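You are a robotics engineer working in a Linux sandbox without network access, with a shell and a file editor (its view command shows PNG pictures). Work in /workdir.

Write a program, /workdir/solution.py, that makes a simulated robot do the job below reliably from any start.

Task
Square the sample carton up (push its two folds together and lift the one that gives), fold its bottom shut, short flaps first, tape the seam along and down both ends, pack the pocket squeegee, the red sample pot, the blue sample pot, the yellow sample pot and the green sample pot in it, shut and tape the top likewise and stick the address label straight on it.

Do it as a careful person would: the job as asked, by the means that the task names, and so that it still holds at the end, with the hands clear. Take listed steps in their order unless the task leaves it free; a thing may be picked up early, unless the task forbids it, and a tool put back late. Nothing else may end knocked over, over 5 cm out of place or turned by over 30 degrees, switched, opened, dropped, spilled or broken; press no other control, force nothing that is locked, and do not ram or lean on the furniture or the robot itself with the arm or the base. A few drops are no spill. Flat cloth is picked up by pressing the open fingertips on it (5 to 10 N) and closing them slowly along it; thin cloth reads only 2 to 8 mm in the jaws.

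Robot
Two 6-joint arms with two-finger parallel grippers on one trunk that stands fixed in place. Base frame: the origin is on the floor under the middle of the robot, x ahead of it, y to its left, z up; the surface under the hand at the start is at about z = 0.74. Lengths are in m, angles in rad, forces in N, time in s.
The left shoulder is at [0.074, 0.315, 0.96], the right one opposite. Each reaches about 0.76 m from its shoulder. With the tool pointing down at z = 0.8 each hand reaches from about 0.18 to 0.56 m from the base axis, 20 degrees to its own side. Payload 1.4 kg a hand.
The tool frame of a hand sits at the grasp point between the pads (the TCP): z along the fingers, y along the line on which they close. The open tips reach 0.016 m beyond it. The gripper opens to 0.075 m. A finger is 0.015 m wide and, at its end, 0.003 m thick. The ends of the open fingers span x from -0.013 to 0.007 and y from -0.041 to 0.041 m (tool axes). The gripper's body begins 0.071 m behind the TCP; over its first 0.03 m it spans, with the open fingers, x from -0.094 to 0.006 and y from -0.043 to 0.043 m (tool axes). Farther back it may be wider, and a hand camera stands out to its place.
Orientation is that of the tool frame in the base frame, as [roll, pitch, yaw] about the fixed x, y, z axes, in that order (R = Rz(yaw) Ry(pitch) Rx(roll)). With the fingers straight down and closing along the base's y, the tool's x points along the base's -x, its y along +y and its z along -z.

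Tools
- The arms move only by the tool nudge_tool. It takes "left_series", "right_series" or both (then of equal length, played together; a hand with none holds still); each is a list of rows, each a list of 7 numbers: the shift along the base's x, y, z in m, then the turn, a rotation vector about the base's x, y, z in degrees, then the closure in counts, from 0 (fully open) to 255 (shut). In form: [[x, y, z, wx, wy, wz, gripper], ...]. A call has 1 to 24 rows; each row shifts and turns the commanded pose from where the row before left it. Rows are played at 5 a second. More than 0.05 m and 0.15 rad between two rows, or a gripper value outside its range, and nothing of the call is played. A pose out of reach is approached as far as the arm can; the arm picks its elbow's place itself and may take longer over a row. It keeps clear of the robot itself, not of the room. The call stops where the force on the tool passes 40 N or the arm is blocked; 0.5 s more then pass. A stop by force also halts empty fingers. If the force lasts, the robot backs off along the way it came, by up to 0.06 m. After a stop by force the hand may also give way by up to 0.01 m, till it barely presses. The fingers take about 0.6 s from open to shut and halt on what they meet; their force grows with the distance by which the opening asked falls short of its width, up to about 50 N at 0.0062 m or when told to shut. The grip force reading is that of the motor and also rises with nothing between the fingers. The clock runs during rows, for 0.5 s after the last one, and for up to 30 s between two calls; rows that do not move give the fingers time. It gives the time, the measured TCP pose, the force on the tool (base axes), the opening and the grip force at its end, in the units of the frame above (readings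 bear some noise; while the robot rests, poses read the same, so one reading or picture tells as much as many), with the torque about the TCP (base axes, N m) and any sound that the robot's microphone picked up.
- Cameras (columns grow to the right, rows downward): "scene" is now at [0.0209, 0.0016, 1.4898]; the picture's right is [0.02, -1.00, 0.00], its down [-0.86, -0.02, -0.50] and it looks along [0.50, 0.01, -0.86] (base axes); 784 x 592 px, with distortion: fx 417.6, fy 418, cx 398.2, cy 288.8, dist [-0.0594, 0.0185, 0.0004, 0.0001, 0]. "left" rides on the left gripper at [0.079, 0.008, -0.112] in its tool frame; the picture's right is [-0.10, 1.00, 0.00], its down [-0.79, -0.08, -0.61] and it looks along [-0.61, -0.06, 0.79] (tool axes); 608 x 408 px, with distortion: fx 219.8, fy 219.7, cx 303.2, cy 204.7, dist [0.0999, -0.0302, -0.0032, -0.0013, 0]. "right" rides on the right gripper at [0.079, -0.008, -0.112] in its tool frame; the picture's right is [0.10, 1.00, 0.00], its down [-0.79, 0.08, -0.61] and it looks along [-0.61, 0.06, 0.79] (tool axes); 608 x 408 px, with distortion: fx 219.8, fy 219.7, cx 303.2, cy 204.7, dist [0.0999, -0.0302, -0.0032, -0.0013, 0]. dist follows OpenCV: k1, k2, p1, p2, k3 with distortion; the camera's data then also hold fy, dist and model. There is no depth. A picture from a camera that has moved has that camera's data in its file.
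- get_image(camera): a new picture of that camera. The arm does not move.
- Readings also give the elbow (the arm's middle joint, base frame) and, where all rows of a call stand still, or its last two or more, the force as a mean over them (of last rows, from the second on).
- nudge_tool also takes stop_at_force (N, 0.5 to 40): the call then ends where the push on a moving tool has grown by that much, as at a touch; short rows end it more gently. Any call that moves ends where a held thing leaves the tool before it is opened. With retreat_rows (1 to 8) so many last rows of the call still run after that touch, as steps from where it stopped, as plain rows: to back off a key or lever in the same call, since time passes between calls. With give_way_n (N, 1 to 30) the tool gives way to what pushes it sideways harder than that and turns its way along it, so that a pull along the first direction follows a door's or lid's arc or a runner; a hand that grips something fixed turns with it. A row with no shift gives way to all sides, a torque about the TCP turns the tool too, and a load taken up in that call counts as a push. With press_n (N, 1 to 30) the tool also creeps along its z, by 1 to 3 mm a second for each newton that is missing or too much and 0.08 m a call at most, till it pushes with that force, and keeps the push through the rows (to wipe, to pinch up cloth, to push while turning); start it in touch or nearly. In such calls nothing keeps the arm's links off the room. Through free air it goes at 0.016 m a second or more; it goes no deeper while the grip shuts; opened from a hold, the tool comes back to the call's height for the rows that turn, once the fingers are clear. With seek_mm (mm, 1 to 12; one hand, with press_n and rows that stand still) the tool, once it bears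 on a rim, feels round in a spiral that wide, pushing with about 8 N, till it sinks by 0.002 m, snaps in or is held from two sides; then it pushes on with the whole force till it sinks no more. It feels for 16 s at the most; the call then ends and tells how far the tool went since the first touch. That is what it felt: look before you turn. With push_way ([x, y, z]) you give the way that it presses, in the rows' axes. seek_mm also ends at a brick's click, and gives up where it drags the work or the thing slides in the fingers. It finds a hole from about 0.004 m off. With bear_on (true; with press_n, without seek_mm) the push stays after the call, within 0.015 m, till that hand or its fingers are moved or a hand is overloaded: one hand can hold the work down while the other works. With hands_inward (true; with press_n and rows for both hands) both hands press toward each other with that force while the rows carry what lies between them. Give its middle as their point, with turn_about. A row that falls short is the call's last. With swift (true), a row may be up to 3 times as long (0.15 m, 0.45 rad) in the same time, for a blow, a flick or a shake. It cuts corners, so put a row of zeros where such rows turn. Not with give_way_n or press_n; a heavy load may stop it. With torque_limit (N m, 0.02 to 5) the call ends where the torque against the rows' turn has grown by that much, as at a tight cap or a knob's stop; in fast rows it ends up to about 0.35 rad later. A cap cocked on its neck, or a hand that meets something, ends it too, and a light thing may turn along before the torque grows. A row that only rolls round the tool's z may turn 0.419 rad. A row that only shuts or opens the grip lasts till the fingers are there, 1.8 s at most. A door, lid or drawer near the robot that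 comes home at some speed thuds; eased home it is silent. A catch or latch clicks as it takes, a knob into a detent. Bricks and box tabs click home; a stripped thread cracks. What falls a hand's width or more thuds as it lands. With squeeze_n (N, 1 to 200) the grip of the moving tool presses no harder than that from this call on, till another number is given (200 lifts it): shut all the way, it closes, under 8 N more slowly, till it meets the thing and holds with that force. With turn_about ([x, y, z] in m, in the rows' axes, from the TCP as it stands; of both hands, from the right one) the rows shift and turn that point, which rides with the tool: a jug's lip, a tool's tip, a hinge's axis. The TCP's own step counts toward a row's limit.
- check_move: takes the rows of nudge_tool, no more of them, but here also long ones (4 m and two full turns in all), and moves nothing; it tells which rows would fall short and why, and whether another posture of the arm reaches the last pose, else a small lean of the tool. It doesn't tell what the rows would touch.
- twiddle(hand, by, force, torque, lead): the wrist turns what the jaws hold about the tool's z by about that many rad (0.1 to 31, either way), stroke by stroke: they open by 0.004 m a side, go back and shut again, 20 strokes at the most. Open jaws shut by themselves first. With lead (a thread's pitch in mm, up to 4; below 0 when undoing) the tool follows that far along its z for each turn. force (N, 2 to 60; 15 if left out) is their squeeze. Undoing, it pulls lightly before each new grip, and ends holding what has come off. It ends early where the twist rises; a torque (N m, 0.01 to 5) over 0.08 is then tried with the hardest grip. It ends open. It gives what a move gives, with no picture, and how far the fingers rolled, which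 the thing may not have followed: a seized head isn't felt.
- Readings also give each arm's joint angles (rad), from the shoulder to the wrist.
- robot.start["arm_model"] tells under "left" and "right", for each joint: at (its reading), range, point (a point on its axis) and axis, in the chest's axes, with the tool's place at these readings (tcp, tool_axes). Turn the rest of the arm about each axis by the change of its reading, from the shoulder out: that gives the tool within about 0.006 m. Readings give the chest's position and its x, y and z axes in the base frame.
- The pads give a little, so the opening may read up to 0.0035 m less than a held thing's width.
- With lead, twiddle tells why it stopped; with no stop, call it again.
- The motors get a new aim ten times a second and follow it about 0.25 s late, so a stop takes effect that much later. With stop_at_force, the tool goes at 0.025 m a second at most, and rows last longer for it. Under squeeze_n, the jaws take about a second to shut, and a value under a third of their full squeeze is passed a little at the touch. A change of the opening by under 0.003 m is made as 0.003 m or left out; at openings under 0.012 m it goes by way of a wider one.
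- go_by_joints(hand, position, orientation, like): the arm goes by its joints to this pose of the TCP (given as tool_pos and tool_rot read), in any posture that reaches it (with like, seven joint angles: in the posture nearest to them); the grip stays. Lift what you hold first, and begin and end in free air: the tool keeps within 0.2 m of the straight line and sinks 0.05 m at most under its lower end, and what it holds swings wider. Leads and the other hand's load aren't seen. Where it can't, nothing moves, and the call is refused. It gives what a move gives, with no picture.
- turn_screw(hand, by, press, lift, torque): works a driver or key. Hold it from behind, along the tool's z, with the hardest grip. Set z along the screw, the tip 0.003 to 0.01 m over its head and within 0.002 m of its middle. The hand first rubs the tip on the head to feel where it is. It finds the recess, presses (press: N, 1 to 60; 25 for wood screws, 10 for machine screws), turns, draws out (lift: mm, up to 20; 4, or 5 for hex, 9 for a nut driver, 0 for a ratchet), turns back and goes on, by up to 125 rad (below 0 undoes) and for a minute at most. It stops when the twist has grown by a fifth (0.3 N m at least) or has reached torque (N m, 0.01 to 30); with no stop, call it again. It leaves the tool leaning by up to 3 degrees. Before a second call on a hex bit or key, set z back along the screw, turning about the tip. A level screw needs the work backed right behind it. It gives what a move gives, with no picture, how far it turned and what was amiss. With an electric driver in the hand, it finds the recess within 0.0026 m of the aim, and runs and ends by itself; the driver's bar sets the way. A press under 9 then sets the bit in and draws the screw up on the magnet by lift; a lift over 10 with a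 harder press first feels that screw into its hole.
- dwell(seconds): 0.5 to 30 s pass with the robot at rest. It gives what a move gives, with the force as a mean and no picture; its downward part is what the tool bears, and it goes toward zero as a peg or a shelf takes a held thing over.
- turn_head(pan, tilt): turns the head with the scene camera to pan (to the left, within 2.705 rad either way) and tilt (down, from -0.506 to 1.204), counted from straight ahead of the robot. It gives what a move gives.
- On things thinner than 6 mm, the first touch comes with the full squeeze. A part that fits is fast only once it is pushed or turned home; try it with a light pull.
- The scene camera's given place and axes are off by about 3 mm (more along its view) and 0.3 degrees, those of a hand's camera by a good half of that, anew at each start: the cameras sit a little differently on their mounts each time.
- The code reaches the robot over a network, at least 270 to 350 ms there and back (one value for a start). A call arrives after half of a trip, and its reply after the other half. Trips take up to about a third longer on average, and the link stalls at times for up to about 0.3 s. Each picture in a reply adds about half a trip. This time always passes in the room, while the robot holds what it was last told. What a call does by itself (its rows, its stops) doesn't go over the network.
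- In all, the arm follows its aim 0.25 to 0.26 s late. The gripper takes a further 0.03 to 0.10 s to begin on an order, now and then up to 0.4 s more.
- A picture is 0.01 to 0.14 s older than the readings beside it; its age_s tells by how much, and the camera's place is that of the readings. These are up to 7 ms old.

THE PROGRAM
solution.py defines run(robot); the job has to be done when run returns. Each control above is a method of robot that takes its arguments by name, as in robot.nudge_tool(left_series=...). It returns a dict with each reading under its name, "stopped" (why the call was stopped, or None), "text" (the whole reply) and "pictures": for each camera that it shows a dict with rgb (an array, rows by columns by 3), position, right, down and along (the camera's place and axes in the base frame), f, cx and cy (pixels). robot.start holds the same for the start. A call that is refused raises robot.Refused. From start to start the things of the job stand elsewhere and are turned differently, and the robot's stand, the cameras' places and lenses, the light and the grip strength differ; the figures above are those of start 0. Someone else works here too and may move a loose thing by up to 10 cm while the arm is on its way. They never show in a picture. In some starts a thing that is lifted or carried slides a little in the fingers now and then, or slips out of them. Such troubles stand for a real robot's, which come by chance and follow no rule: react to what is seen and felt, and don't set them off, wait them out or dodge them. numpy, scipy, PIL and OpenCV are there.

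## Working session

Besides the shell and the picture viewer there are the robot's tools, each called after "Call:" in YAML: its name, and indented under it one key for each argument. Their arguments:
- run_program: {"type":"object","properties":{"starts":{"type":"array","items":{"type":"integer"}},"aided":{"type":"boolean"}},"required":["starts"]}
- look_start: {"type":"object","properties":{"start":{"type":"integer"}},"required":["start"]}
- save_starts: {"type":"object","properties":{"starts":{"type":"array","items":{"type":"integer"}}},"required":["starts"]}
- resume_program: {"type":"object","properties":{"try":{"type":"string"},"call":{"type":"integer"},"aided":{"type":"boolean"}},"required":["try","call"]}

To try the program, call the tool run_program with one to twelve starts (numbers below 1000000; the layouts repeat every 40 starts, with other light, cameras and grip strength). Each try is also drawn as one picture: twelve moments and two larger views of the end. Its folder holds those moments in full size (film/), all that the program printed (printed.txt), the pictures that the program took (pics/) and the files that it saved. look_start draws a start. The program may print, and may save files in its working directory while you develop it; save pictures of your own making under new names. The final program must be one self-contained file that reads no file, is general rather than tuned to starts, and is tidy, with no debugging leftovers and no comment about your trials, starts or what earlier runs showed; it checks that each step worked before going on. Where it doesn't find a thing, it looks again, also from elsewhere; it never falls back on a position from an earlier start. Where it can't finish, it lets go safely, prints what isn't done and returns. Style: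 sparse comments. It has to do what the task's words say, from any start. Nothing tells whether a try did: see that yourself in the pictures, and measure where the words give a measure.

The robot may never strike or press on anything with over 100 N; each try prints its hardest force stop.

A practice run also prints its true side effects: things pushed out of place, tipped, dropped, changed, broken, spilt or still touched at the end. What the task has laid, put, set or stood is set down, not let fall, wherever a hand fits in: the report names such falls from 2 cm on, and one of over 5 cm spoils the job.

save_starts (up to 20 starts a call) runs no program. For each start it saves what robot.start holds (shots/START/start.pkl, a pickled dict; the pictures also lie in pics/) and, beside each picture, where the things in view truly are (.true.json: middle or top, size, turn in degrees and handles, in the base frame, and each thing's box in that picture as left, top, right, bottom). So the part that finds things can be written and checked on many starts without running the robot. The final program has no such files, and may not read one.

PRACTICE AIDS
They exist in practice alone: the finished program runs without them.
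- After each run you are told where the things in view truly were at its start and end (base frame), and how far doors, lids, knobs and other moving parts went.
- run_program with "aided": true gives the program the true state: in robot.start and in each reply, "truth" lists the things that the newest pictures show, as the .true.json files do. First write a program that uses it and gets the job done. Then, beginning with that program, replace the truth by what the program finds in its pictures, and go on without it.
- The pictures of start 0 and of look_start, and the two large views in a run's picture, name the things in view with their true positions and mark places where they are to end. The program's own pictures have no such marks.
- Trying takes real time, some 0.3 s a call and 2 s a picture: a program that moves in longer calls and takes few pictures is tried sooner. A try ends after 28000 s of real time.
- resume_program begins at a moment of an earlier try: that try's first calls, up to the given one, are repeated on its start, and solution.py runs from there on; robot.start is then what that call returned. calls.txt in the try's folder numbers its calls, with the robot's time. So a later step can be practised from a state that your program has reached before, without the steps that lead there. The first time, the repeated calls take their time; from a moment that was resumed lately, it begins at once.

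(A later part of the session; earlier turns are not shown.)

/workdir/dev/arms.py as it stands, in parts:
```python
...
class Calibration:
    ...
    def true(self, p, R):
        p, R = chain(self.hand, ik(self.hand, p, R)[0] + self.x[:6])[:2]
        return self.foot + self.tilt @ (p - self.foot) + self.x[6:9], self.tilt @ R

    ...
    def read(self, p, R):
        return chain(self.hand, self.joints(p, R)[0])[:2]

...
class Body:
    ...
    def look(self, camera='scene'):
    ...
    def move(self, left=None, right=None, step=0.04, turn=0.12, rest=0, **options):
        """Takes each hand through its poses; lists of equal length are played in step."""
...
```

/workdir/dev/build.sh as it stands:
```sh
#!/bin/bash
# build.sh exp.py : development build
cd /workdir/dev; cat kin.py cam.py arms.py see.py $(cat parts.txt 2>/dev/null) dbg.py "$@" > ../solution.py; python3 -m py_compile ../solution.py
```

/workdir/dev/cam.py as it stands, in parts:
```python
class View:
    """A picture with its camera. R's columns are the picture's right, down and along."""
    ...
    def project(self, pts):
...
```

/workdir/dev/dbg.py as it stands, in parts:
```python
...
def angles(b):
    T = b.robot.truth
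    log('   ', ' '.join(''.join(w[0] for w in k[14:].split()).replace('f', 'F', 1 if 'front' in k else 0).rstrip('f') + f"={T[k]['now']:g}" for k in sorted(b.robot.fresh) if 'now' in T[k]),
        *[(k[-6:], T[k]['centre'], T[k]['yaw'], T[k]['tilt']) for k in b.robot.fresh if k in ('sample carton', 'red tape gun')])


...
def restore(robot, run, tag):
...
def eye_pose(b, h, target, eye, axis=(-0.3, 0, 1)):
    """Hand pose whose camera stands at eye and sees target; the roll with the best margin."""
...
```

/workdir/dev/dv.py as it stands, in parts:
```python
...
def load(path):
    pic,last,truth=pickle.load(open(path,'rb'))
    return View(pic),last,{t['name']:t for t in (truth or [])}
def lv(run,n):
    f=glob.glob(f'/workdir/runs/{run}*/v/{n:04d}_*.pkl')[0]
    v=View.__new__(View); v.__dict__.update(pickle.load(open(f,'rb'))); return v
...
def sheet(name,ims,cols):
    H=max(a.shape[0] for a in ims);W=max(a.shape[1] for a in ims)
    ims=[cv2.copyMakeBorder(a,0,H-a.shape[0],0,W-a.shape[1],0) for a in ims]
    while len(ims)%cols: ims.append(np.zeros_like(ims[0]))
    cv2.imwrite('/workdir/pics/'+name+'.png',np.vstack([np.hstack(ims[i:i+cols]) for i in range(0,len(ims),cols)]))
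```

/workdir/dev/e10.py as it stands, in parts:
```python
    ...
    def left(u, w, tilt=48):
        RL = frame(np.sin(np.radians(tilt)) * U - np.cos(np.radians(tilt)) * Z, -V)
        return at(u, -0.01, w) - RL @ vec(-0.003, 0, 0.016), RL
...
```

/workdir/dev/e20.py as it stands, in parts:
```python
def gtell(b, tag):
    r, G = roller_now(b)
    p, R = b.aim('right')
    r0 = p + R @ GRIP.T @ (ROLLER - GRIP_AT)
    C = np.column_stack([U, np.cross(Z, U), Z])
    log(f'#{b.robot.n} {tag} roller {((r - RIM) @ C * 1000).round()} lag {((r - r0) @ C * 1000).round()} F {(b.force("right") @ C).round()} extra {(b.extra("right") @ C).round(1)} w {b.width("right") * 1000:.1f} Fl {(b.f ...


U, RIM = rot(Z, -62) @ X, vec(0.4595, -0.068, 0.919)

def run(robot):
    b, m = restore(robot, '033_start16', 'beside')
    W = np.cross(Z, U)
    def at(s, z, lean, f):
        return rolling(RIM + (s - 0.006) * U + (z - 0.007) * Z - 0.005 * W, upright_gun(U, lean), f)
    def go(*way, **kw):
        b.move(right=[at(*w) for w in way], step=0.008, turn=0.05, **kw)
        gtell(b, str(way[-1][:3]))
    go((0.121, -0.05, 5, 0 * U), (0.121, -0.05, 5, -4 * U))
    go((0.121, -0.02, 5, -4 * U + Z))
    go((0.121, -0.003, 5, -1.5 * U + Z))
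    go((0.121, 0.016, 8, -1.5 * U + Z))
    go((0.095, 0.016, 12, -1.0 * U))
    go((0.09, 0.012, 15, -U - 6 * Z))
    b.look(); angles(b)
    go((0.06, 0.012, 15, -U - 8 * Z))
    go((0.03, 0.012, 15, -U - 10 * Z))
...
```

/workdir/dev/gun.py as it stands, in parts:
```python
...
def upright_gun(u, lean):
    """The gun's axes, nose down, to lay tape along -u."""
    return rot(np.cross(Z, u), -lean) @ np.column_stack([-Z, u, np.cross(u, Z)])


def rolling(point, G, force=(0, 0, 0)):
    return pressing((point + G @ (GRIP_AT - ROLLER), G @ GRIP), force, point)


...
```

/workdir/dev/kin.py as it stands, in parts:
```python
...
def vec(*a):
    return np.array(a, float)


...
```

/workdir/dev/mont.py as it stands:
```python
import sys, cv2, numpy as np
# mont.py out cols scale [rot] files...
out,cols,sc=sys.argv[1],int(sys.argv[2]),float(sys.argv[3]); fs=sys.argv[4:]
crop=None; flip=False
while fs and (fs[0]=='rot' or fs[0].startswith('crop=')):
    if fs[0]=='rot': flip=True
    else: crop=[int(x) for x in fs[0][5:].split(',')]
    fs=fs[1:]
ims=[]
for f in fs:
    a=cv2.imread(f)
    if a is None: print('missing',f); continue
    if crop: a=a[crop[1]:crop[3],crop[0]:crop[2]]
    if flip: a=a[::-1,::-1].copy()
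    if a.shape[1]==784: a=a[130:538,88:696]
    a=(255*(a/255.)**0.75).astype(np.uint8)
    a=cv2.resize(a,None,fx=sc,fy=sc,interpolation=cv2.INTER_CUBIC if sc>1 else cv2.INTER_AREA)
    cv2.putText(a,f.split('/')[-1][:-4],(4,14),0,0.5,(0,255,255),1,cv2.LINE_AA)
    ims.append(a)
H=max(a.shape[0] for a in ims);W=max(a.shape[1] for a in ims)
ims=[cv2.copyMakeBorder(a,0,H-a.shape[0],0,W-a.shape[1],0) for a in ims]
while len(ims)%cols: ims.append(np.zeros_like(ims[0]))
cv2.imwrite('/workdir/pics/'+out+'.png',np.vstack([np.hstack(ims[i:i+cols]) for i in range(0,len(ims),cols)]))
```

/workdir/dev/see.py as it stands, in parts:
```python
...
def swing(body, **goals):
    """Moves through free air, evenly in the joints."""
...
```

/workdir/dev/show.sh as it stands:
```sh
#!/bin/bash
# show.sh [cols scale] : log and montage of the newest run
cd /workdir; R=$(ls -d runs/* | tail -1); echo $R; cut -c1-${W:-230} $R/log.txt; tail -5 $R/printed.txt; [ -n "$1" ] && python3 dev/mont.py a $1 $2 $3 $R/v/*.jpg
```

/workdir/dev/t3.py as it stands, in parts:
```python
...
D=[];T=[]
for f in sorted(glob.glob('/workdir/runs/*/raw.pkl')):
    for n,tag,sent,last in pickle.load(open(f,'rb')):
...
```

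```bash
cd /workdir/dev; ./show.sh 3 0.6
```

```text
runs/034_start16
  #200 nudge_tool ['heard: rip']
#200 (0.121, -0.05, 5) roller [114.  -4. -56.] lag [-1.  1.  1.] F [ 4.  1. -2.] extra [-0.6 -0.6  0.8] w 21.9 Fl [-3.  0. 20.]
  #201 nudge_tool ['heard: rip']
#201 (0.121, -0.02, 5) roller [115.  -2. -25.] lag [-0.  3.  2.] F [ 1. -2. -7.] extra [-0.6 -0.9  0.8] w 21.9 Fl [-2. -1. 20.]
  #202 nudge_tool ['heard: rip']
#202 (0.121, -0.003, 5) roller [111.   2.  -0.] lag [-4.  7. 10.] F [ 0. -1. -7.] extra [-0.6 -1.   0.8] w 21.9 Fl [-3. -1. 20.]
#203 (0.121, 0.016, 8) roller [95.  1. 13.] lag [-20.   6.   4.] F [ 0.  0. -5.] extra [-0.6 -1.1  0.8] w 21.9 Fl [-2. -1. 19.]
#204 (0.095, 0.016, 12) roller [75. -4.  9.] lag [-14.   1.   0.] F [ 3.  5. -1.] extra [-0.6 -1.3  0.8] w 21.9 Fl [-3. -1. 19.]
  #205 nudge_tool ['heard: rip']
#205 (0.09, 0.012, 15) roller [71. -7.  4.] lag [-13.  -2.  -1.] F [1. 1. 4.] extra [-0.6 -1.3  0.8] w 21.9 Fl [-3.  0. 19.]
    bb=90.4 bw=90.6 Fb=90.4 lb=91.4 lw=89.4 rb=91.4 rw=89.4 ('carton', [0.392, -0.103, 0.866], -62.0, 90) ('pe gun', [0.503, -0.148, 1.08], -66.0, 89)
  #207 nudge_tool ['heard: rip']
#207 (0.06, 0.012, 15) roller [50. -7.  3.] lag [-4. -2. -2.] F [1. 2. 5.] extra [-0.6 -1.4  0.8] w 21.9 Fl [-3. -0. 19.]
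  #208 nudge_tool ['heard: rip']
#208 (0.03, 0.012, 15) roller [ 24. -10.   2.] lag [-0. -5. -3.] F [ 2. -2.  4.] extra [-0.6 -1.5  0.8] w 21.9 Fl [-2. -0. 19.]
    bb=90.4 bw=90.6 Fb=90.4 lb=91.5 lw=89.4 rb=91.5 rw=89.4 ('carton', [0.392, -0.103, 0.866], -62.0, 90) ('pe gun', [0.477, -0.104, 1.08], -66.0, 89)
KEEP half at call 209 t=469.6
    bb=90.4 bw=90.6 Fb=90.4 lb=91.6 lt=1.2 lw=89.4 rb=91.6 ('carton', [0.392, -0.103, 0.866], -62.0, 90) ('pe gun', [0.477, -0.103, 1.08], -66.0, 89)
  #213 nudge_tool ['heard: rip, rip']
#213 (-0.02, 0.012, 25) roller [-32.  -7.   3.] lag [-6. -2. -2.] F [ 1. -0.  3.] extra [-0.5 -1.4  0.9] w 21.9 Fl [-0.  1.  1.]
  #214 nudge_tool ['heard: rip, rip, rip']
#214 (-0.08, 0.012, 50) roller [-93.  -3.   5.] lag [-7.  2. -0.] F [ 3. -2.  3.] extra [-0.5 -0.6  0.9] w 21.9 Fl [-0.  1.  1.]
    bb=90.4 bw=90.6 Fb=90.4 Ft=2.5 lb=91.6 lt=1.2 lw=89.4 rb=91.6 ('carton', [0.393, -0.102, 0.866], -62.0, 90) ('pe gun', [0.384, 0.079, 1.061], -62.0, 90)
KEEP end at call 215 t=486.3
#216 (-0.1, 0.012, 55) roller [-120.   -3.   -8.] lag [-14.   2. -13.] F [ 4. -3. -6.] extra [-0.5 -0.5  0.9] w 21.9 Fl [1. 1. 0.]
#217 (-0.125, 0.01, 55) roller [-149.    1.   -6.] lag [-18.   6.  -9.] F [ 3. -0. -3.] extra [-0.5 -0.5  0.9] w 21.9 Fl [-1.  2.  0.]
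#218 (-0.125, -0.015, 55) roller [-140.   -2.  -27.] lag [-9.  3. -5.] F [-1.  1. -3.] extra [-0.5 -0.4  0.9] w 21.9 Fl [-0.  1. -0.]
    bb=90.4 bw=90.6 Fb=90.4 lb=91.6 lt=1.2 lw=89.4 ('carton', [0.394, -0.102, 0.866], -62.0, 90) ('pe gun', [0.357, 0.135, 1.019], -62.0, 89)
#220 (-0.118, -0.035, 55) roller [-125.   -6.  -45.] lag [-1. -1. -3.] F [-2.  1. -4.] extra [-0.6 -0.3  0.9] w 21.9 Fl [-0.  2.  1.]
#221 (-0.114, -0.07, 55) roller [-120.   -6.  -80.] lag [ 0. -1. -3.] F [ 2. -3. -3.] extra [-0.6 -0.2  0.8] w 21.9 Fl [0. 2. 1.]
    bb=90.4 bw=90.6 Fb=90.4 lb=91.6 lt=1.2 lw=89.4 rb=91.6 ('carton', [0.394, -0.102, 0.866], -62.0, 90) ('pe gun', [0.362, 0.119, 0.965], -63.0, 89)
KEEP down at call 222 t=496.0
#223 (-0.116, -0.07, 45) roller [-118.   -8.  -82.] lag [ 4. -3. -5.] F [-1.  1. -4.] extra [-0.5 -0.4  0.8] w 21.9 Fl [-1.  1.  0.]
#224 (-0.116, -0.07, 35) roller [-116.  -12.  -86.] lag [ 6. -7. -9.] F [ 5. -4. -5.] extra [-0.5 -0.7  0.8] w 21.9 Fl [ 1.  1. -0.]
#225 (-0.116, -0.07, 25) roller [-115.  -10.  -83.] lag [ 7. -5. -6.] F [-2.  2. -4.] extra [-0.4 -0.9  0.9] w 21.9 Fl [-0.  2.  1.]
    bb=90.4 bw=90.6 Fb=90.4 lb=91.5 lw=89.4 rb=91.6 ('carton', [0.404, -0.13, 0.866], -63.0, 90) ('pe gun', [0.396, 0.052, 0.99], -66.0, 88)
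  #227 nudge_tool ['heard: snap']
#227 (-0.15, -0.08, 25) roller [-158.   -4.  -83.] lag [-2.  1.  4.] F [ 3. -1. -4.] extra [-0.4 -0.8  0.9] w 21.9 Fl [0. 2. 1.]
#228 (-0.2, 0.0, 25) roller [-206.   -2.   -2.] lag [-0.  3.  5.] F [-1.  1. -3.] extra [-0.2 -1.1  0.9] w 21.9 Fl [-0.  2.  1.]
    bb=90.4 bw=90.6 Fb=90.4 Ft=1.4 lb=91.5 lw=89.4 rb=91.6 ('carton', [0.404, -0.13, 0.866], -63.0, 90) ('pe gun', [0.36, 0.127, 1.072], -62.0, 90)
KEEP cut at call 229 t=508.2
```

View /workdir/pics/a.png

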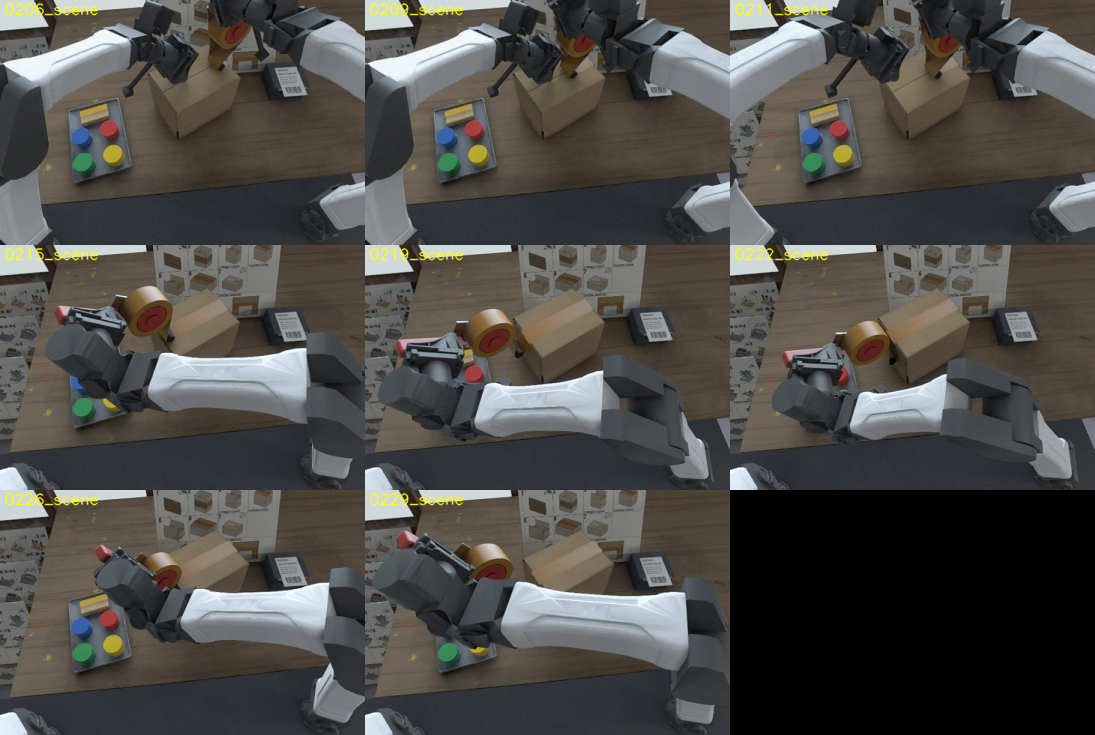

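```bash
cd /workdir/dev
python3 - <<'E'
s=open('e19.py').read()
i=s.index('def run')
open('e21.py','w').write(s[:i]+'''def run(robot):
    b, m = restore(robot, '034_start16', 'cut')
    b.move(right=rolling(RIM - 0.15 * U + 0.09 * Z, upright_gun(U, 20)))
    b.move(right=rolling(RIM + 0.3 * U + 0.09 * Z, upright_gun(U, 10)))
    b.look(); angles(b)
    c = vec(0.472, -0.095, 0.89)
    swing(b, left=eye_pose(b, 'left', c - 0.107 * U, c - 0.27 * U + 0.1 * Z))
    b.look('left')
''')
E
./build.sh e21.py
```

```text
(no output)
```

Call:
resume_program:
  try: "034_start16"
  call: 229
  aided: true

```text
start 16: the program ran to its end; ended at 519 s after 5 calls; force stops 0; side effects: parcel gun is still touched; picture: runs/035_start16/film.png
truly, at the start (base frame, m): sample carton middle [0.407, -0.03, 0.742], turned -85.0 degrees; pocket squeegee middle [0.456, 0.258, 0.755], turned 105.0 degrees; sample carton inside top [0.363, -0.034, 0.818], turned -85.0 degrees; red sample pot middle [0.387, 0.2, 0.765], turned 90.0 degrees; blue sample pot middle [0.37, 0.285, 0.765], turned 99.0 degrees; yellow sample pot middle [0.304, 0.183, 0.765], turned 108.0 degrees; green sample pot middle [0.287, 0.268, 0.765], turned 117.0 degrees; address label middle [0.483, -0.394, 0.815], turned -91.0 degrees; sample carton front bottom flap middle [0.319, -0.038, 0.742], turned to 0.0 degrees (shut 90.0, open 0.0); sample carton left bottom flap middle [0.32, -0.007, 0.748], turned to 0.0 degrees (shut 90.0, open 0.0); sample carton back bottom flap middle [0.331, -0.187, 0.751], turned to 0.0 degrees (shut 90.0, open 0.0); goods tray middle [0.379, 0.243, 0.746], turned 102.0 degrees; sample carton left wall middle [0.405, 0.0, 0.748], turned to 2.0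 degrees (shut 90.0, open 0.0); sample carton back wall middle [0.419, -0.18, 0.751], turned to 178.0 degrees (shut 90.0, open 0.0); sample carton left top flap middle [0.49, 0.006, 0.748], turned to 0.0 degrees (shut 90.0, open 0.0); sample carton front top flap middle [0.496, -0.023, 0.742], turned to 0.0 degrees (shut 90.0, open 0.0)
truly, at the end (base frame, m): sample carton middle [0.404, -0.13, 0.866], turned -63.0 degrees; pocket squeegee middle [0.456, 0.258, 0.755], turned 105.0 degrees; sample carton inside top [0.472, -0.095, 0.911], turned -63.0 degrees; red sample pot middle [0.387, 0.2, 0.765], turned 90.0 degrees; blue sample pot middle [0.37, 0.285, 0.765], turned 99.0 degrees; yellow sample pot middle [0.304, 0.183, 0.765], turned 108.0 degrees; green sample pot middle [0.287, 0.268, 0.765], turned 117.0 degrees; address label middle [0.483, -0.394, 0.815], turned -91.0 degrees; red tape gun middle [0.617, -0.35, 1.165], turned -67.0 degrees; sample carton left bottom flap middle [0.44, -0.035, 0.912], turned to 91.5 degrees (shut 90.0, open 0.0); sample carton left wall middle [0.423, -0.001, 0.866], turned to 89.4 degrees (shut 90.0, open 0.0); sample carton back bottom flap middle [0.507, -0.079, 0.917], turned to 90.4 degrees (shut 90.0, open 0.0); sample carton front bottom flap middle [0.438, -0.113, 0.917], turned to 90.4 degrees (shut 90.0, open 0.0); sample carton back wall middle [0.541, -0.061, 0.866], turned to 90.6 degrees (shut 90.0, open 0.0); sample carton left top flap middle [0.424, -0.001, 0.782], turned to 1.2 degrees (shut 90.0, open 0.0); sample carton right bottom flap middle [0.504, -0.156, 0.912], turned to 91.6 degrees (shut 90.0, open 0.0)
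truly, parts that move: sample carton front bottom flap turns from 90 (shut) to 0 (open) degrees: 0 at the start, 0 to 90.4 on the way, 90.4 at the end; sample carton left bottom flap turns from 90 (shut) to 0 (open) degrees: 0 at the start, 0 to 91.6 on the way, 91.5 at the end; sample carton back bottom flap turns from 90 (shut) to 0 (open) degrees: 0 at the start, 0 to 90.4 on the way, 90.4 at the end; sample carton left wall turns from 90 (shut) to 0 (open) degrees: 2 at the start, 2 to 89.4 on the way, 89.4 at the end; sample carton back wall turns from 90 (shut) to 0 (open) degrees: 178 at the start, 90.6 to 178 on the way, 90.6 at the end; sample carton left top flap turns from 90 (shut) to 0 (open) degrees: 0 at the start, 0 to 1.3 on the way, 1.2 at the end; sample carton front top flap turns from 90 (shut) to 0 (open) degrees: 0 at the start, 0 to 1.4 on the way, 1.4 at the end; sample carton right bottom flap turns from 90 (shut) to 0 (open) degrees: 91.3 at the start, 91.3 to 91.6 on the way, 91.6 at the end
```

```bash
cd /workdir/dev; ./show.sh; ls ../runs/035_start16/v; python3 - <<'E'
from dv import *
ims=[]
for r,n in (('034',219),('034',222),('035',232)):
    v=lv(r,n); c=v.project(vec(0.44,-0.03,0.9)).astype(int)
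    ims.append(cv2.resize(v.rgb[c[1]-70:c[1]+70,c[0]-80:c[0]+100,::-1],None,fx=3,fy=3,interpolation=cv2.INTER_CUBIC))
ims.append(cv2.imread(glob.glob('/workdir/runs/035_start16/v/*left.jpg')[0]))
sheet('b',[(255*(i/255.)**0.7).astype(np.uint8) for i in ims],2)
E
```

```text
runs/035_start16
    bb=90.4 bw=90.6 Fb=90.4 rb=91.6 ('carton', [0.404, -0.13, 0.866], -63.0, 90) ('pe gun', [0.617, -0.351, 1.165], -68.0, 89)
eye pose margin 1.0 [0.4069 0.0249 0.9591]
0232_scene.jpg
0232_scene.pkl
0234_left.jpg
0234_left.pkl
```

View /workdir/pics/b.png

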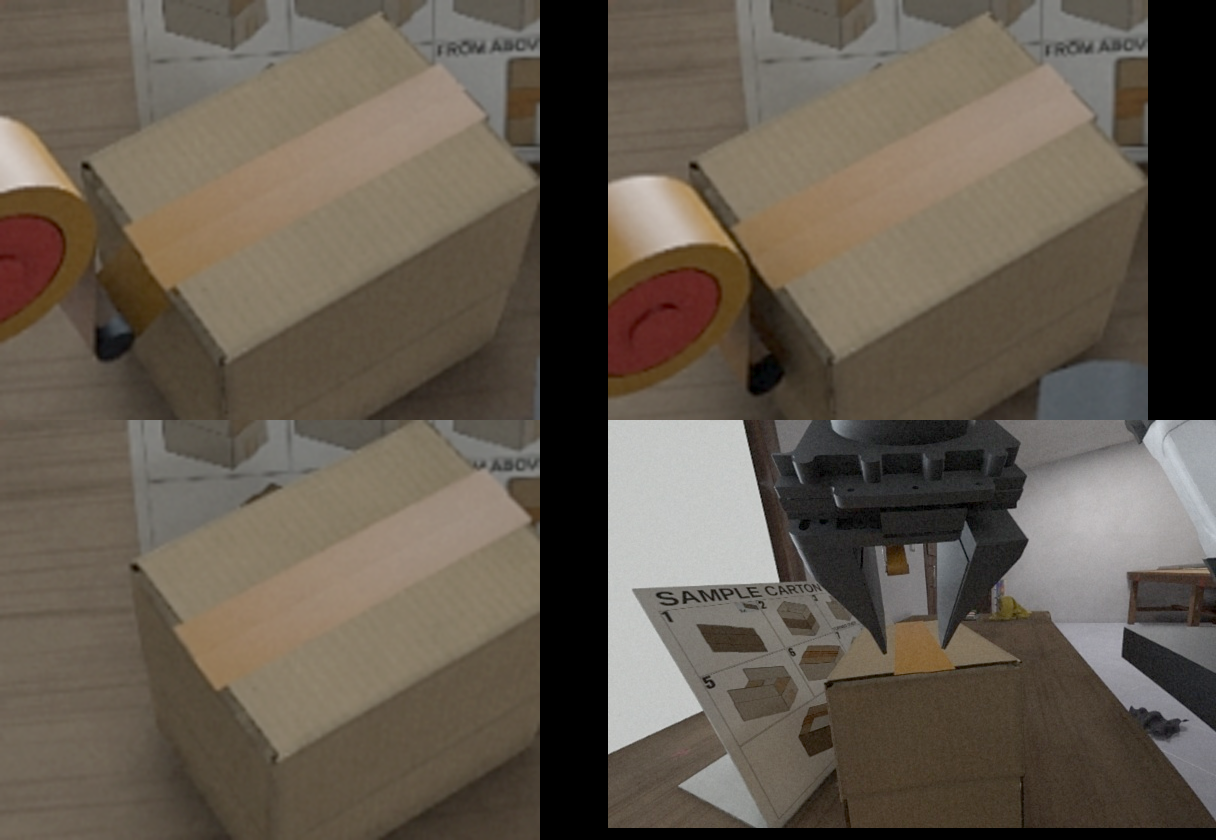

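```bash
cd /workdir/dev
python3 - <<'E'
s=open('e19.py').read()
i=s.index('def run')
open('e20.py','w').write(s[:i]+'''def run(robot):
    b, m = restore(robot, '034_start16', 'end')
    W = np.cross(Z, U)
    def at(s, z, lean, f):
        return rolling(RIM + (s - 0.006) * U + (z - 0.007) * Z - 0.005 * W, upright_gun(U, lean), f)
    def go(*way, **kw):
        b.move(right=[at(*w) for w in way], step=0.005, turn=0.05, **kw)
        gtell(b, str(way[-1][:3]))
    go((-0.09, 0.012, 55, -4 * Z))
    go((-0.1, 0.012, 55, -4 * Z))
    go((-0.108, 0.008, 55, -3 * Z + U))
    b.look(); angles(b)
    for z, s in ((-0.01, -0.112), (-0.025, -0.105), (-0.04, -0.098), (-0.055, -0.091)):
        go((s, z, 55, 1.0 * U))
        b.look(); angles(b)
    go((-0.16, -0.055, 55, 0 * U))
    go((-0.22, -0.02, 55, 0 * U))
    b.move(right=rolling(RIM - 0.15 * U + 0.09 * Z, upright_gun(U, 20)))
    b.move(right=rolling(RIM + 0.1 * U + 0.09 * Z, upright_gun(U, 10)))
    b.look()
''')
E
./build.sh e20.py
```

```text
(no output)
```

Call:
resume_program:
  try: "034_start16"
  call: 215
  aided: true

```text
start 16: the program ran to its end; ended at 512 s after 17 calls; force stops 0; side effects: parcel gun is still touched; picture: runs/036_start16/film.png
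truly, at the start (base frame, m): sample carton middle [0.407, -0.03, 0.742], turned -85.0 degrees; pocket squeegee middle [0.456, 0.258, 0.755], turned 105.0 degrees; sample carton inside top [0.363, -0.034, 0.818], turned -85.0 degrees; red sample pot middle [0.387, 0.2, 0.765], turned 90.0 degrees; blue sample pot middle [0.37, 0.285, 0.765], turned 99.0 degrees; yellow sample pot middle [0.304, 0.183, 0.765], turned 108.0 degrees; green sample pot middle [0.287, 0.268, 0.765], turned 117.0 degrees; address label middle [0.483, -0.394, 0.815], turned -91.0 degrees; sample carton front bottom flap middle [0.319, -0.038, 0.742], turned to 0.0 degrees (shut 90.0, open 0.0); sample carton left bottom flap middle [0.32, -0.007, 0.748], turned to 0.0 degrees (shut 90.0, open 0.0); sample carton back bottom flap middle [0.331, -0.187, 0.751], turned to 0.0 degrees (shut 90.0, open 0.0); goods tray middle [0.379, 0.243, 0.746], turned 102.0 degrees; sample carton left wall middle [0.405, 0.0, 0.748], turned to 2.0 degrees (shut 90.0, open 0.0); sample carton back wall middle [0.419, -0.18, 0.751], turned to 178.0 degrees (shut 90.0, open 0.0); sample carton left top flap middle [0.49, 0.006, 0.748], turned to 0.0 degrees (shut 90.0, open 0.0); sample carton front top flap middle [0.496, -0.023, 0.742], turned to 0.0 degrees (shut 90.0, open 0.0)
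truly, at the end (base frame, m): sample carton middle [0.403, -0.122, 0.866], turned -62.0 degrees; pocket squeegee middle [0.456, 0.258, 0.755], turned 105.0 degrees; sample carton inside top [0.471, -0.085, 0.911], turned -62.0 degrees; red sample pot middle [0.387, 0.2, 0.765], turned 90.0 degrees; blue sample pot middle [0.37, 0.285, 0.765], turned 99.0 degrees; yellow sample pot middle [0.304, 0.183, 0.765], turned 108.0 degrees; green sample pot middle [0.287, 0.268, 0.765], turned 117.0 degrees; address label middle [0.483, -0.394, 0.815], turned -91.0 degrees; red tape gun middle [0.523, -0.18, 1.164], turned -67.0 degrees; sample carton right bottom flap middle [0.504, -0.146, 0.912], turned to 91.6 degrees (shut 90.0, open 0.0); sample carton back bottom flap middle [0.506, -0.068, 0.917], turned to 90.4 degrees (shut 90.0, open 0.0); sample carton front bottom flap middle [0.437, -0.104, 0.917], turned to 90.4 degrees (shut 90.0, open 0.0); sample carton left bottom flap middle [0.438, -0.026, 0.912], turned to 91.4 degrees (shut 90.0, open 0.0); goods tray middle [0.379, 0.243, 0.746], turned 102.0 degrees; sample carton back wall middle [0.539, -0.05, 0.866], turned to 90.6 degrees (shut 90.0, open 0.0); sample carton left wall middle [0.42, 0.008, 0.866], turned to 89.4 degrees (shut 90.0, open 0.0)
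truly, parts that move: sample carton front bottom flap turns from 90 (shut) to 0 (open) degrees: 0 at the start, 0 to 90.4 on the way, 90.4 at the end; sample carton left bottom flap turns from 90 (shut) to 0 (open) degrees: 0 at the start, 0 to 91.6 on the way, 91.4 at the end; sample carton back bottom flap turns from 90 (shut) to 0 (open) degrees: 0 at the start, 0 to 90.4 on the way, 90.4 at the end; sample carton left wall turns from 90 (shut) to 0 (open) degrees: 2 at the start, 2 to 89.4 on the way, 89.4 at the end; sample carton back wall turns from 90 (shut) to 0 (open) degrees: 178 at the start, 90.6 to 178 on the way, 90.6 at the end; sample carton left top flap turns from 90 (shut) to 0 (open) degrees: 0 at the start, 0 to 1.3 on the way, 1.2 at the end; sample carton front top flap turns from 90 (shut) to 0 (open) degrees: 0 at the start, 0 to 2.5 on the way, 1.4 at the end; sample carton right bottom flap turns from 90 (shut) to 0 (open) degrees: 91.3 at the start, 91.3 to 91.6 on the way, 91.6 at the end
```

```bash
cd /workdir/dev; ./show.sh; cat > zoom.py <<'E'
from dv import *
# zoom.py x y z halfwidth halfheight scale cols [first] : crops of the newest run's scene pictures
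a=[float(x) for x in sys.argv[1:]]
R=sorted(glob.glob('/workdir/runs/*'))[-1]; ims=[]
for f in sorted(glob.glob(R+'/v/*scene.pkl'))[int(a[7]) if len(a)>7 else 0:]:
    v=View.__new__(View); v.__dict__.update(pickle.load(open(f,'rb')))
    c=v.project(vec(*a[:3])).astype(int); w,h=int(a[3]),int(a[4])
    im=cv2.resize(v.rgb[max(0,c[1]-h):c[1]+h,max(0,c[0]-w):c[0]+w,::-1],None,fx=a[5],fy=a[5],interpolation=cv2.INTER_CUBIC)
    im=(255*(im/255.)**0.7).astype(np.uint8); cv2.putText(im,str(v.n),(3,14),0,0.5,(0,255,255),1); ims.append(im)
sheet('b',ims,int(a[6]))
E
python3 zoom.py 0.44 -0.02 0.89 80 65 2.5 3
```

```text
runs/036_start16
#216 (-0.09, 0.012, 55) roller [-96.  -5.   7.] lag [-0. -0.  2.] F [-3.  3.  1.] extra [-0.5 -0.5  0.9] w 21.9 Fl [0. 1. 1.]
#217 (-0.1, 0.012, 55) roller [-115.   -2.   -2.] lag [-9.  3. -7.] F [ 1. -1. -3.] extra [-0.5 -0.5  0.9] w 21.9 Fl [1. 0. 1.]
#218 (-0.108, 0.008, 55) roller [-116.   -5.  -16.] lag [ -2.  -0. -17.] F [-5.  5. -5.] extra [-0.5 -0.5  0.9] w 21.9 Fl [0. 1. 1.]
    bb=90.4 bw=90.6 Fb=90.4 Ft=1.5 lb=91.5 lt=1.2 lw=89.4 rb=91.6 ('carton', [0.395, -0.105, 0.866], -62.0, 90) ('pe gun', [0.368, 0.115, 1.029], -63.0, 88)
#220 (-0.112, -0.01, 55) roller [-113.   -4.   -9.] lag [5. 1. 8.] F [-6.  5. -2.] extra [-0.5 -0.4  0.9] w 21.9 Fl [1. 1. 0.]
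    bb=90.4 bw=90.6 Fb=90.4 Ft=1.5 lb=91.5 lt=1.2 lw=89.4 rb=91.6 ('carton', [0.396, -0.106, 0.866], -62.0, 90) ('pe gun', [0.367, 0.115, 1.033], -63.0, 89)
#222 (-0.105, -0.025, 55) roller [-109.   -6.  -25.] lag [ 2. -1.  7.] F [-1. -1. -3.] extra [-0.6 -0.3  0.9] w 21.9 Fl [ 0.  0. -0.]
    bb=90.4 bw=90.6 Fb=90.4 Ft=1.5 lb=91.5 lt=1.2 lw=89.4 rb=91.6 ('carton', [0.397, -0.109, 0.866], -62.0, 90) ('pe gun', [0.367, 0.111, 1.018], -63.0, 89)
#224 (-0.098, -0.04, 55) roller [-103.   -6.  -38.] lag [ 1. -1.  9.] F [-5.  4. -3.] extra [-0.6 -0.3  0.9] w 21.9 Fl [1. 1. 0.]
    bb=90.4 bw=90.6 Fb=90.4 Ft=1.4 lb=91.4 lt=1.2 lw=89.4 rb=91.6 ('carton', [0.4, -0.115, 0.866], -62.0, 90) ('pe gun', [0.37, 0.105, 1.005], -63.0, 89)
#226 (-0.091, -0.055, 55) roller [-95.  -7. -56.] lag [ 2. -2.  6.] F [-1.  0. -4.] extra [-0.6 -0.2  0.8] w 21.9 Fl [0. 2. 1.]
    bb=90.4 bw=90.6 Fb=90.4 Ft=1.4 lb=91.4 lt=1.2 lw=89.4 rb=91.6 ('carton', [0.403, -0.122, 0.866], -62.0, 90) ('pe gun', [0.373, 0.099, 0.988], -63.0, 89)
  #228 nudge_tool ['heard: snap']
#228 (-0.16, -0.055, 55) roller [-169.   -2.  -58.] lag [-3.  3.  4.] F [ 7. -5. -4.] extra [-0.6 -0.3  0.9] w 21.9 Fl [1. 2. 0.]
#229 (-0.22, -0.02, 55) roller [-227.   -2.  -23.] lag [-1.  3.  4.] F [ 4. -2. -5.] extra [-0.4 -0.5  0.9] w 21.9 Fl [-1.  2.  1.]
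```

View /workdir/pics/b.png

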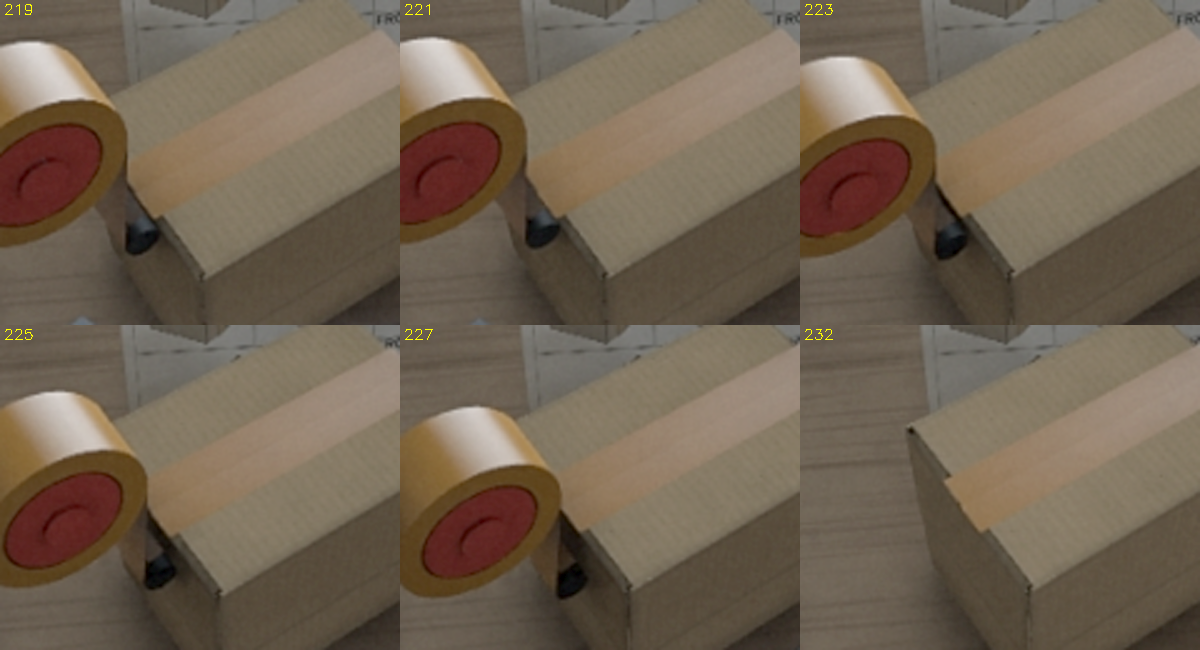

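```bash
cd /workdir/dev; cat k3.py; python3 - <<'E'
from dv import *
names=set()
for s in range(40):
    T={}
    for cam in ('scene','left','right'):
        for t in json.load(open(f'/workdir/shots/{s}/pics/000_{cam}.true.json'))['things']: T[t['name']]=t
    names|=set(T)
    f=lambda k:(f"{T[k]['centre'][0]:.2f},{T[k]['centre'][1]:.2f},{T[k].get('yaw',0):.0f}" if k in T else '--')
    lf=[k for k in T if 'leaf' in k or 'poster' in k]
    print(s,'carton',f('sample carton'),'tray',f('goods tray'),'label',f('address label'),'gun',f('red tape gun'),'poster',[f(k) for k in lf])
print([n for n in names if 'carton' not in n])
E
```

```text
from dv import *
for s in range(40):
    T={}
    for f in glob.glob(f'/workdir/shots/{s}/pics/*.true.json'):
        T.update({t['name']:t for t in json.load(open(f))['things']})
    o=f'{s:2d} '
    for k in ('sample carton','goods tray','address label','red tape gun','leaflet'):
        o+=(f"({T[k]['centre'][0]:.2f},{T[k]['centre'][1]:5.2f},{T[k]['yaw']:4.0f}) " if k in T else ' '*18)
    if 'red tape gun' in T:
        g=T['red tape gun']; G=rot(Z,g['yaw']); p=vec(*g['centre'])+G@vec(-0.06,-0.017,-0.004)
        for al in (0,15):
            R=G@rot(Y,-al)@DOWN@rot(Z,180); q,m=ik('right',p,R); o+=f' j6={np.degrees(q[5]):.0f} m={m:.2f}'
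    print(o)
0 carton 0.38,-0.04,-111 tray -- label 0.48,-0.40,-90 gun -- poster []
1 carton 0.39,0.08,-105 tray 0.42,0.41,-147 label 0.53,-0.30,-90 gun 0.40,-0.46,22 poster []
2 carton 0.34,0.01,-101 tray 0.35,0.33,108 label 0.45,-0.34,-94 gun 0.37,-0.50,6 poster []
3 carton 0.45,-0.05,-96 tray -- label 0.63,-0.40,-90 gun -- poster []
4 carton 0.41,-0.07,-123 tray 0.45,0.21,121 label 0.53,-0.45,-90 gun -- poster []
5 carton 0.49,0.01,-81 tray -- label 0.60,-0.33,-89 gun -- poster []
6 carton 0.45,-0.03,-65 tray -- label 0.59,-0.38,-94 gun -- poster []
7 carton 0.49,0.04,-79 tray 0.40,0.34,147 label 0.58,-0.30,-90 gun -- poster []
8 carton 0.54,-0.14,-93 tray 0.50,0.19,13 label 0.68,-0.45,-90 gun -- poster []
9 carton 0.48,-0.06,-109 tray -- label 0.59,-0.37,-100 gun -- poster []
10 carton 0.45,0.03,-93 tray -- label 0.63,-0.35,-90 gun -- poster []
11 carton 0.42,-0.07,-86 tray 0.38,0.30,-31 label 0.52,-0.38,-88 gun -- poster []
12 carton 0.35,-0.03,-81 tray -- label 0.49,-0.40,-86 gun -- poster []
13 carton -- tray 0.47,0.20,-88 label 0.43,-0.47,-110 gun -- poster []
14 carton 0.47,-0.15,-75 tray 0.49,0.18,-129 label 0.58,-0.49,-74 gun 0.48,-0.64,7 poster []
15 carton 0.43,-0.10,-76 tray 0.36,0.18,14 label 0.50,-0.42,-93 gun -- poster []
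16 carton 0.41,-0.03,-85 tray 0.38,0.24,102 label 0.48,-0.39,-91 gun -- poster []
17 carton 0.48,0.08,-108 tray -- label 0.63,-0.30,-90 gun -- poster []
18 carton 0.48,-0.08,-103 tray -- label 0.58,-0.38,-92 gun 0.49,-0.56,6 poster []
19 carton 0.35,-0.06,-110 tray 0.34,0.23,163 label 0.48,-0.40,-90 gun -- poster []
20 carton 0.51,0.09,-116 tray -- label 0.63,-0.30,-90 gun -- poster []
21 carton 0.42,-0.11,-61 tray 0.49,0.20,151 label 0.53,-0.49,-81 gun 0.46,-0.65,-11 poster []
22 carton 0.52,0.08,-82 tray -- label 0.68,-0.35,-90 gun -- poster []
23 carton 0.35,-0.11,-79 tray -- label 0.53,-0.45,-90 gun -- poster []
24 carton 0.42,-0.03,-105 tray 0.35,0.31,38 label 0.49,-0.38,-86 gun 0.38,-0.55,13 poster []
25 carton 0.37,-0.07,-92 tray -- label 0.53,-0.45,-90 gun -- poster []
26 carton -- tray -- label 0.63,-0.45,-90 gun -- poster []
27 carton 0.41,0.07,-111 tray -- label 0.53,-0.29,-86 gun -- poster []
28 carton 0.50,-0.07,-129 tray -- label 0.58,-0.37,-106 gun -- poster []
29 carton 0.44,-0.15,-112 tray -- label 0.52,-0.49,-80 gun -- poster []
30 carton 0.36,-0.07,-100 tray 0.43,0.26,71 label 0.53,-0.35,-90 gun 0.41,-0.50,17 poster []
31 carton 0.37,-0.00,-89 tray 0.43,0.32,30 label 0.49,-0.34,-97 gun 0.40,-0.51,-1 poster []
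32 carton 0.33,0.00,-100 tray -- label 0.48,-0.35,-90 gun -- poster []
33 carton 0.34,0.06,-62 tray -- label 0.45,-0.27,-87 gun -- poster []
34 carton 0.44,-0.06,-72 tray 0.43,0.27,19 label 0.59,-0.39,-81 gun 0.50,-0.57,5 poster []
35 carton 0.48,0.01,-89 tray 0.40,0.28,58 label 0.53,-0.33,-84 gun -- poster []
36 carton 0.36,-0.09,-64 tray -- label 0.50,-0.43,-83 gun -- poster []
37 carton 0.43,-0.08,-134 tray 0.49,0.19,88 label 0.48,-0.48,-90 gun -- poster []
38 carton 0.39,0.06,-90 tray 0.42,0.37,82 label 0.53,-0.30,-90 gun 0.40,-0.43,10 poster []
39 carton 0.47,-0.11,-61 tray -- label 0.58,-0.44,-79 gun -- poster []
['red sample pot', 'red tape gun', 'goods tray', 'yellow sample pot', 'blue sample pot', 'pocket squeegee', 'label feeder', 'address label', 'green sample pot']
```

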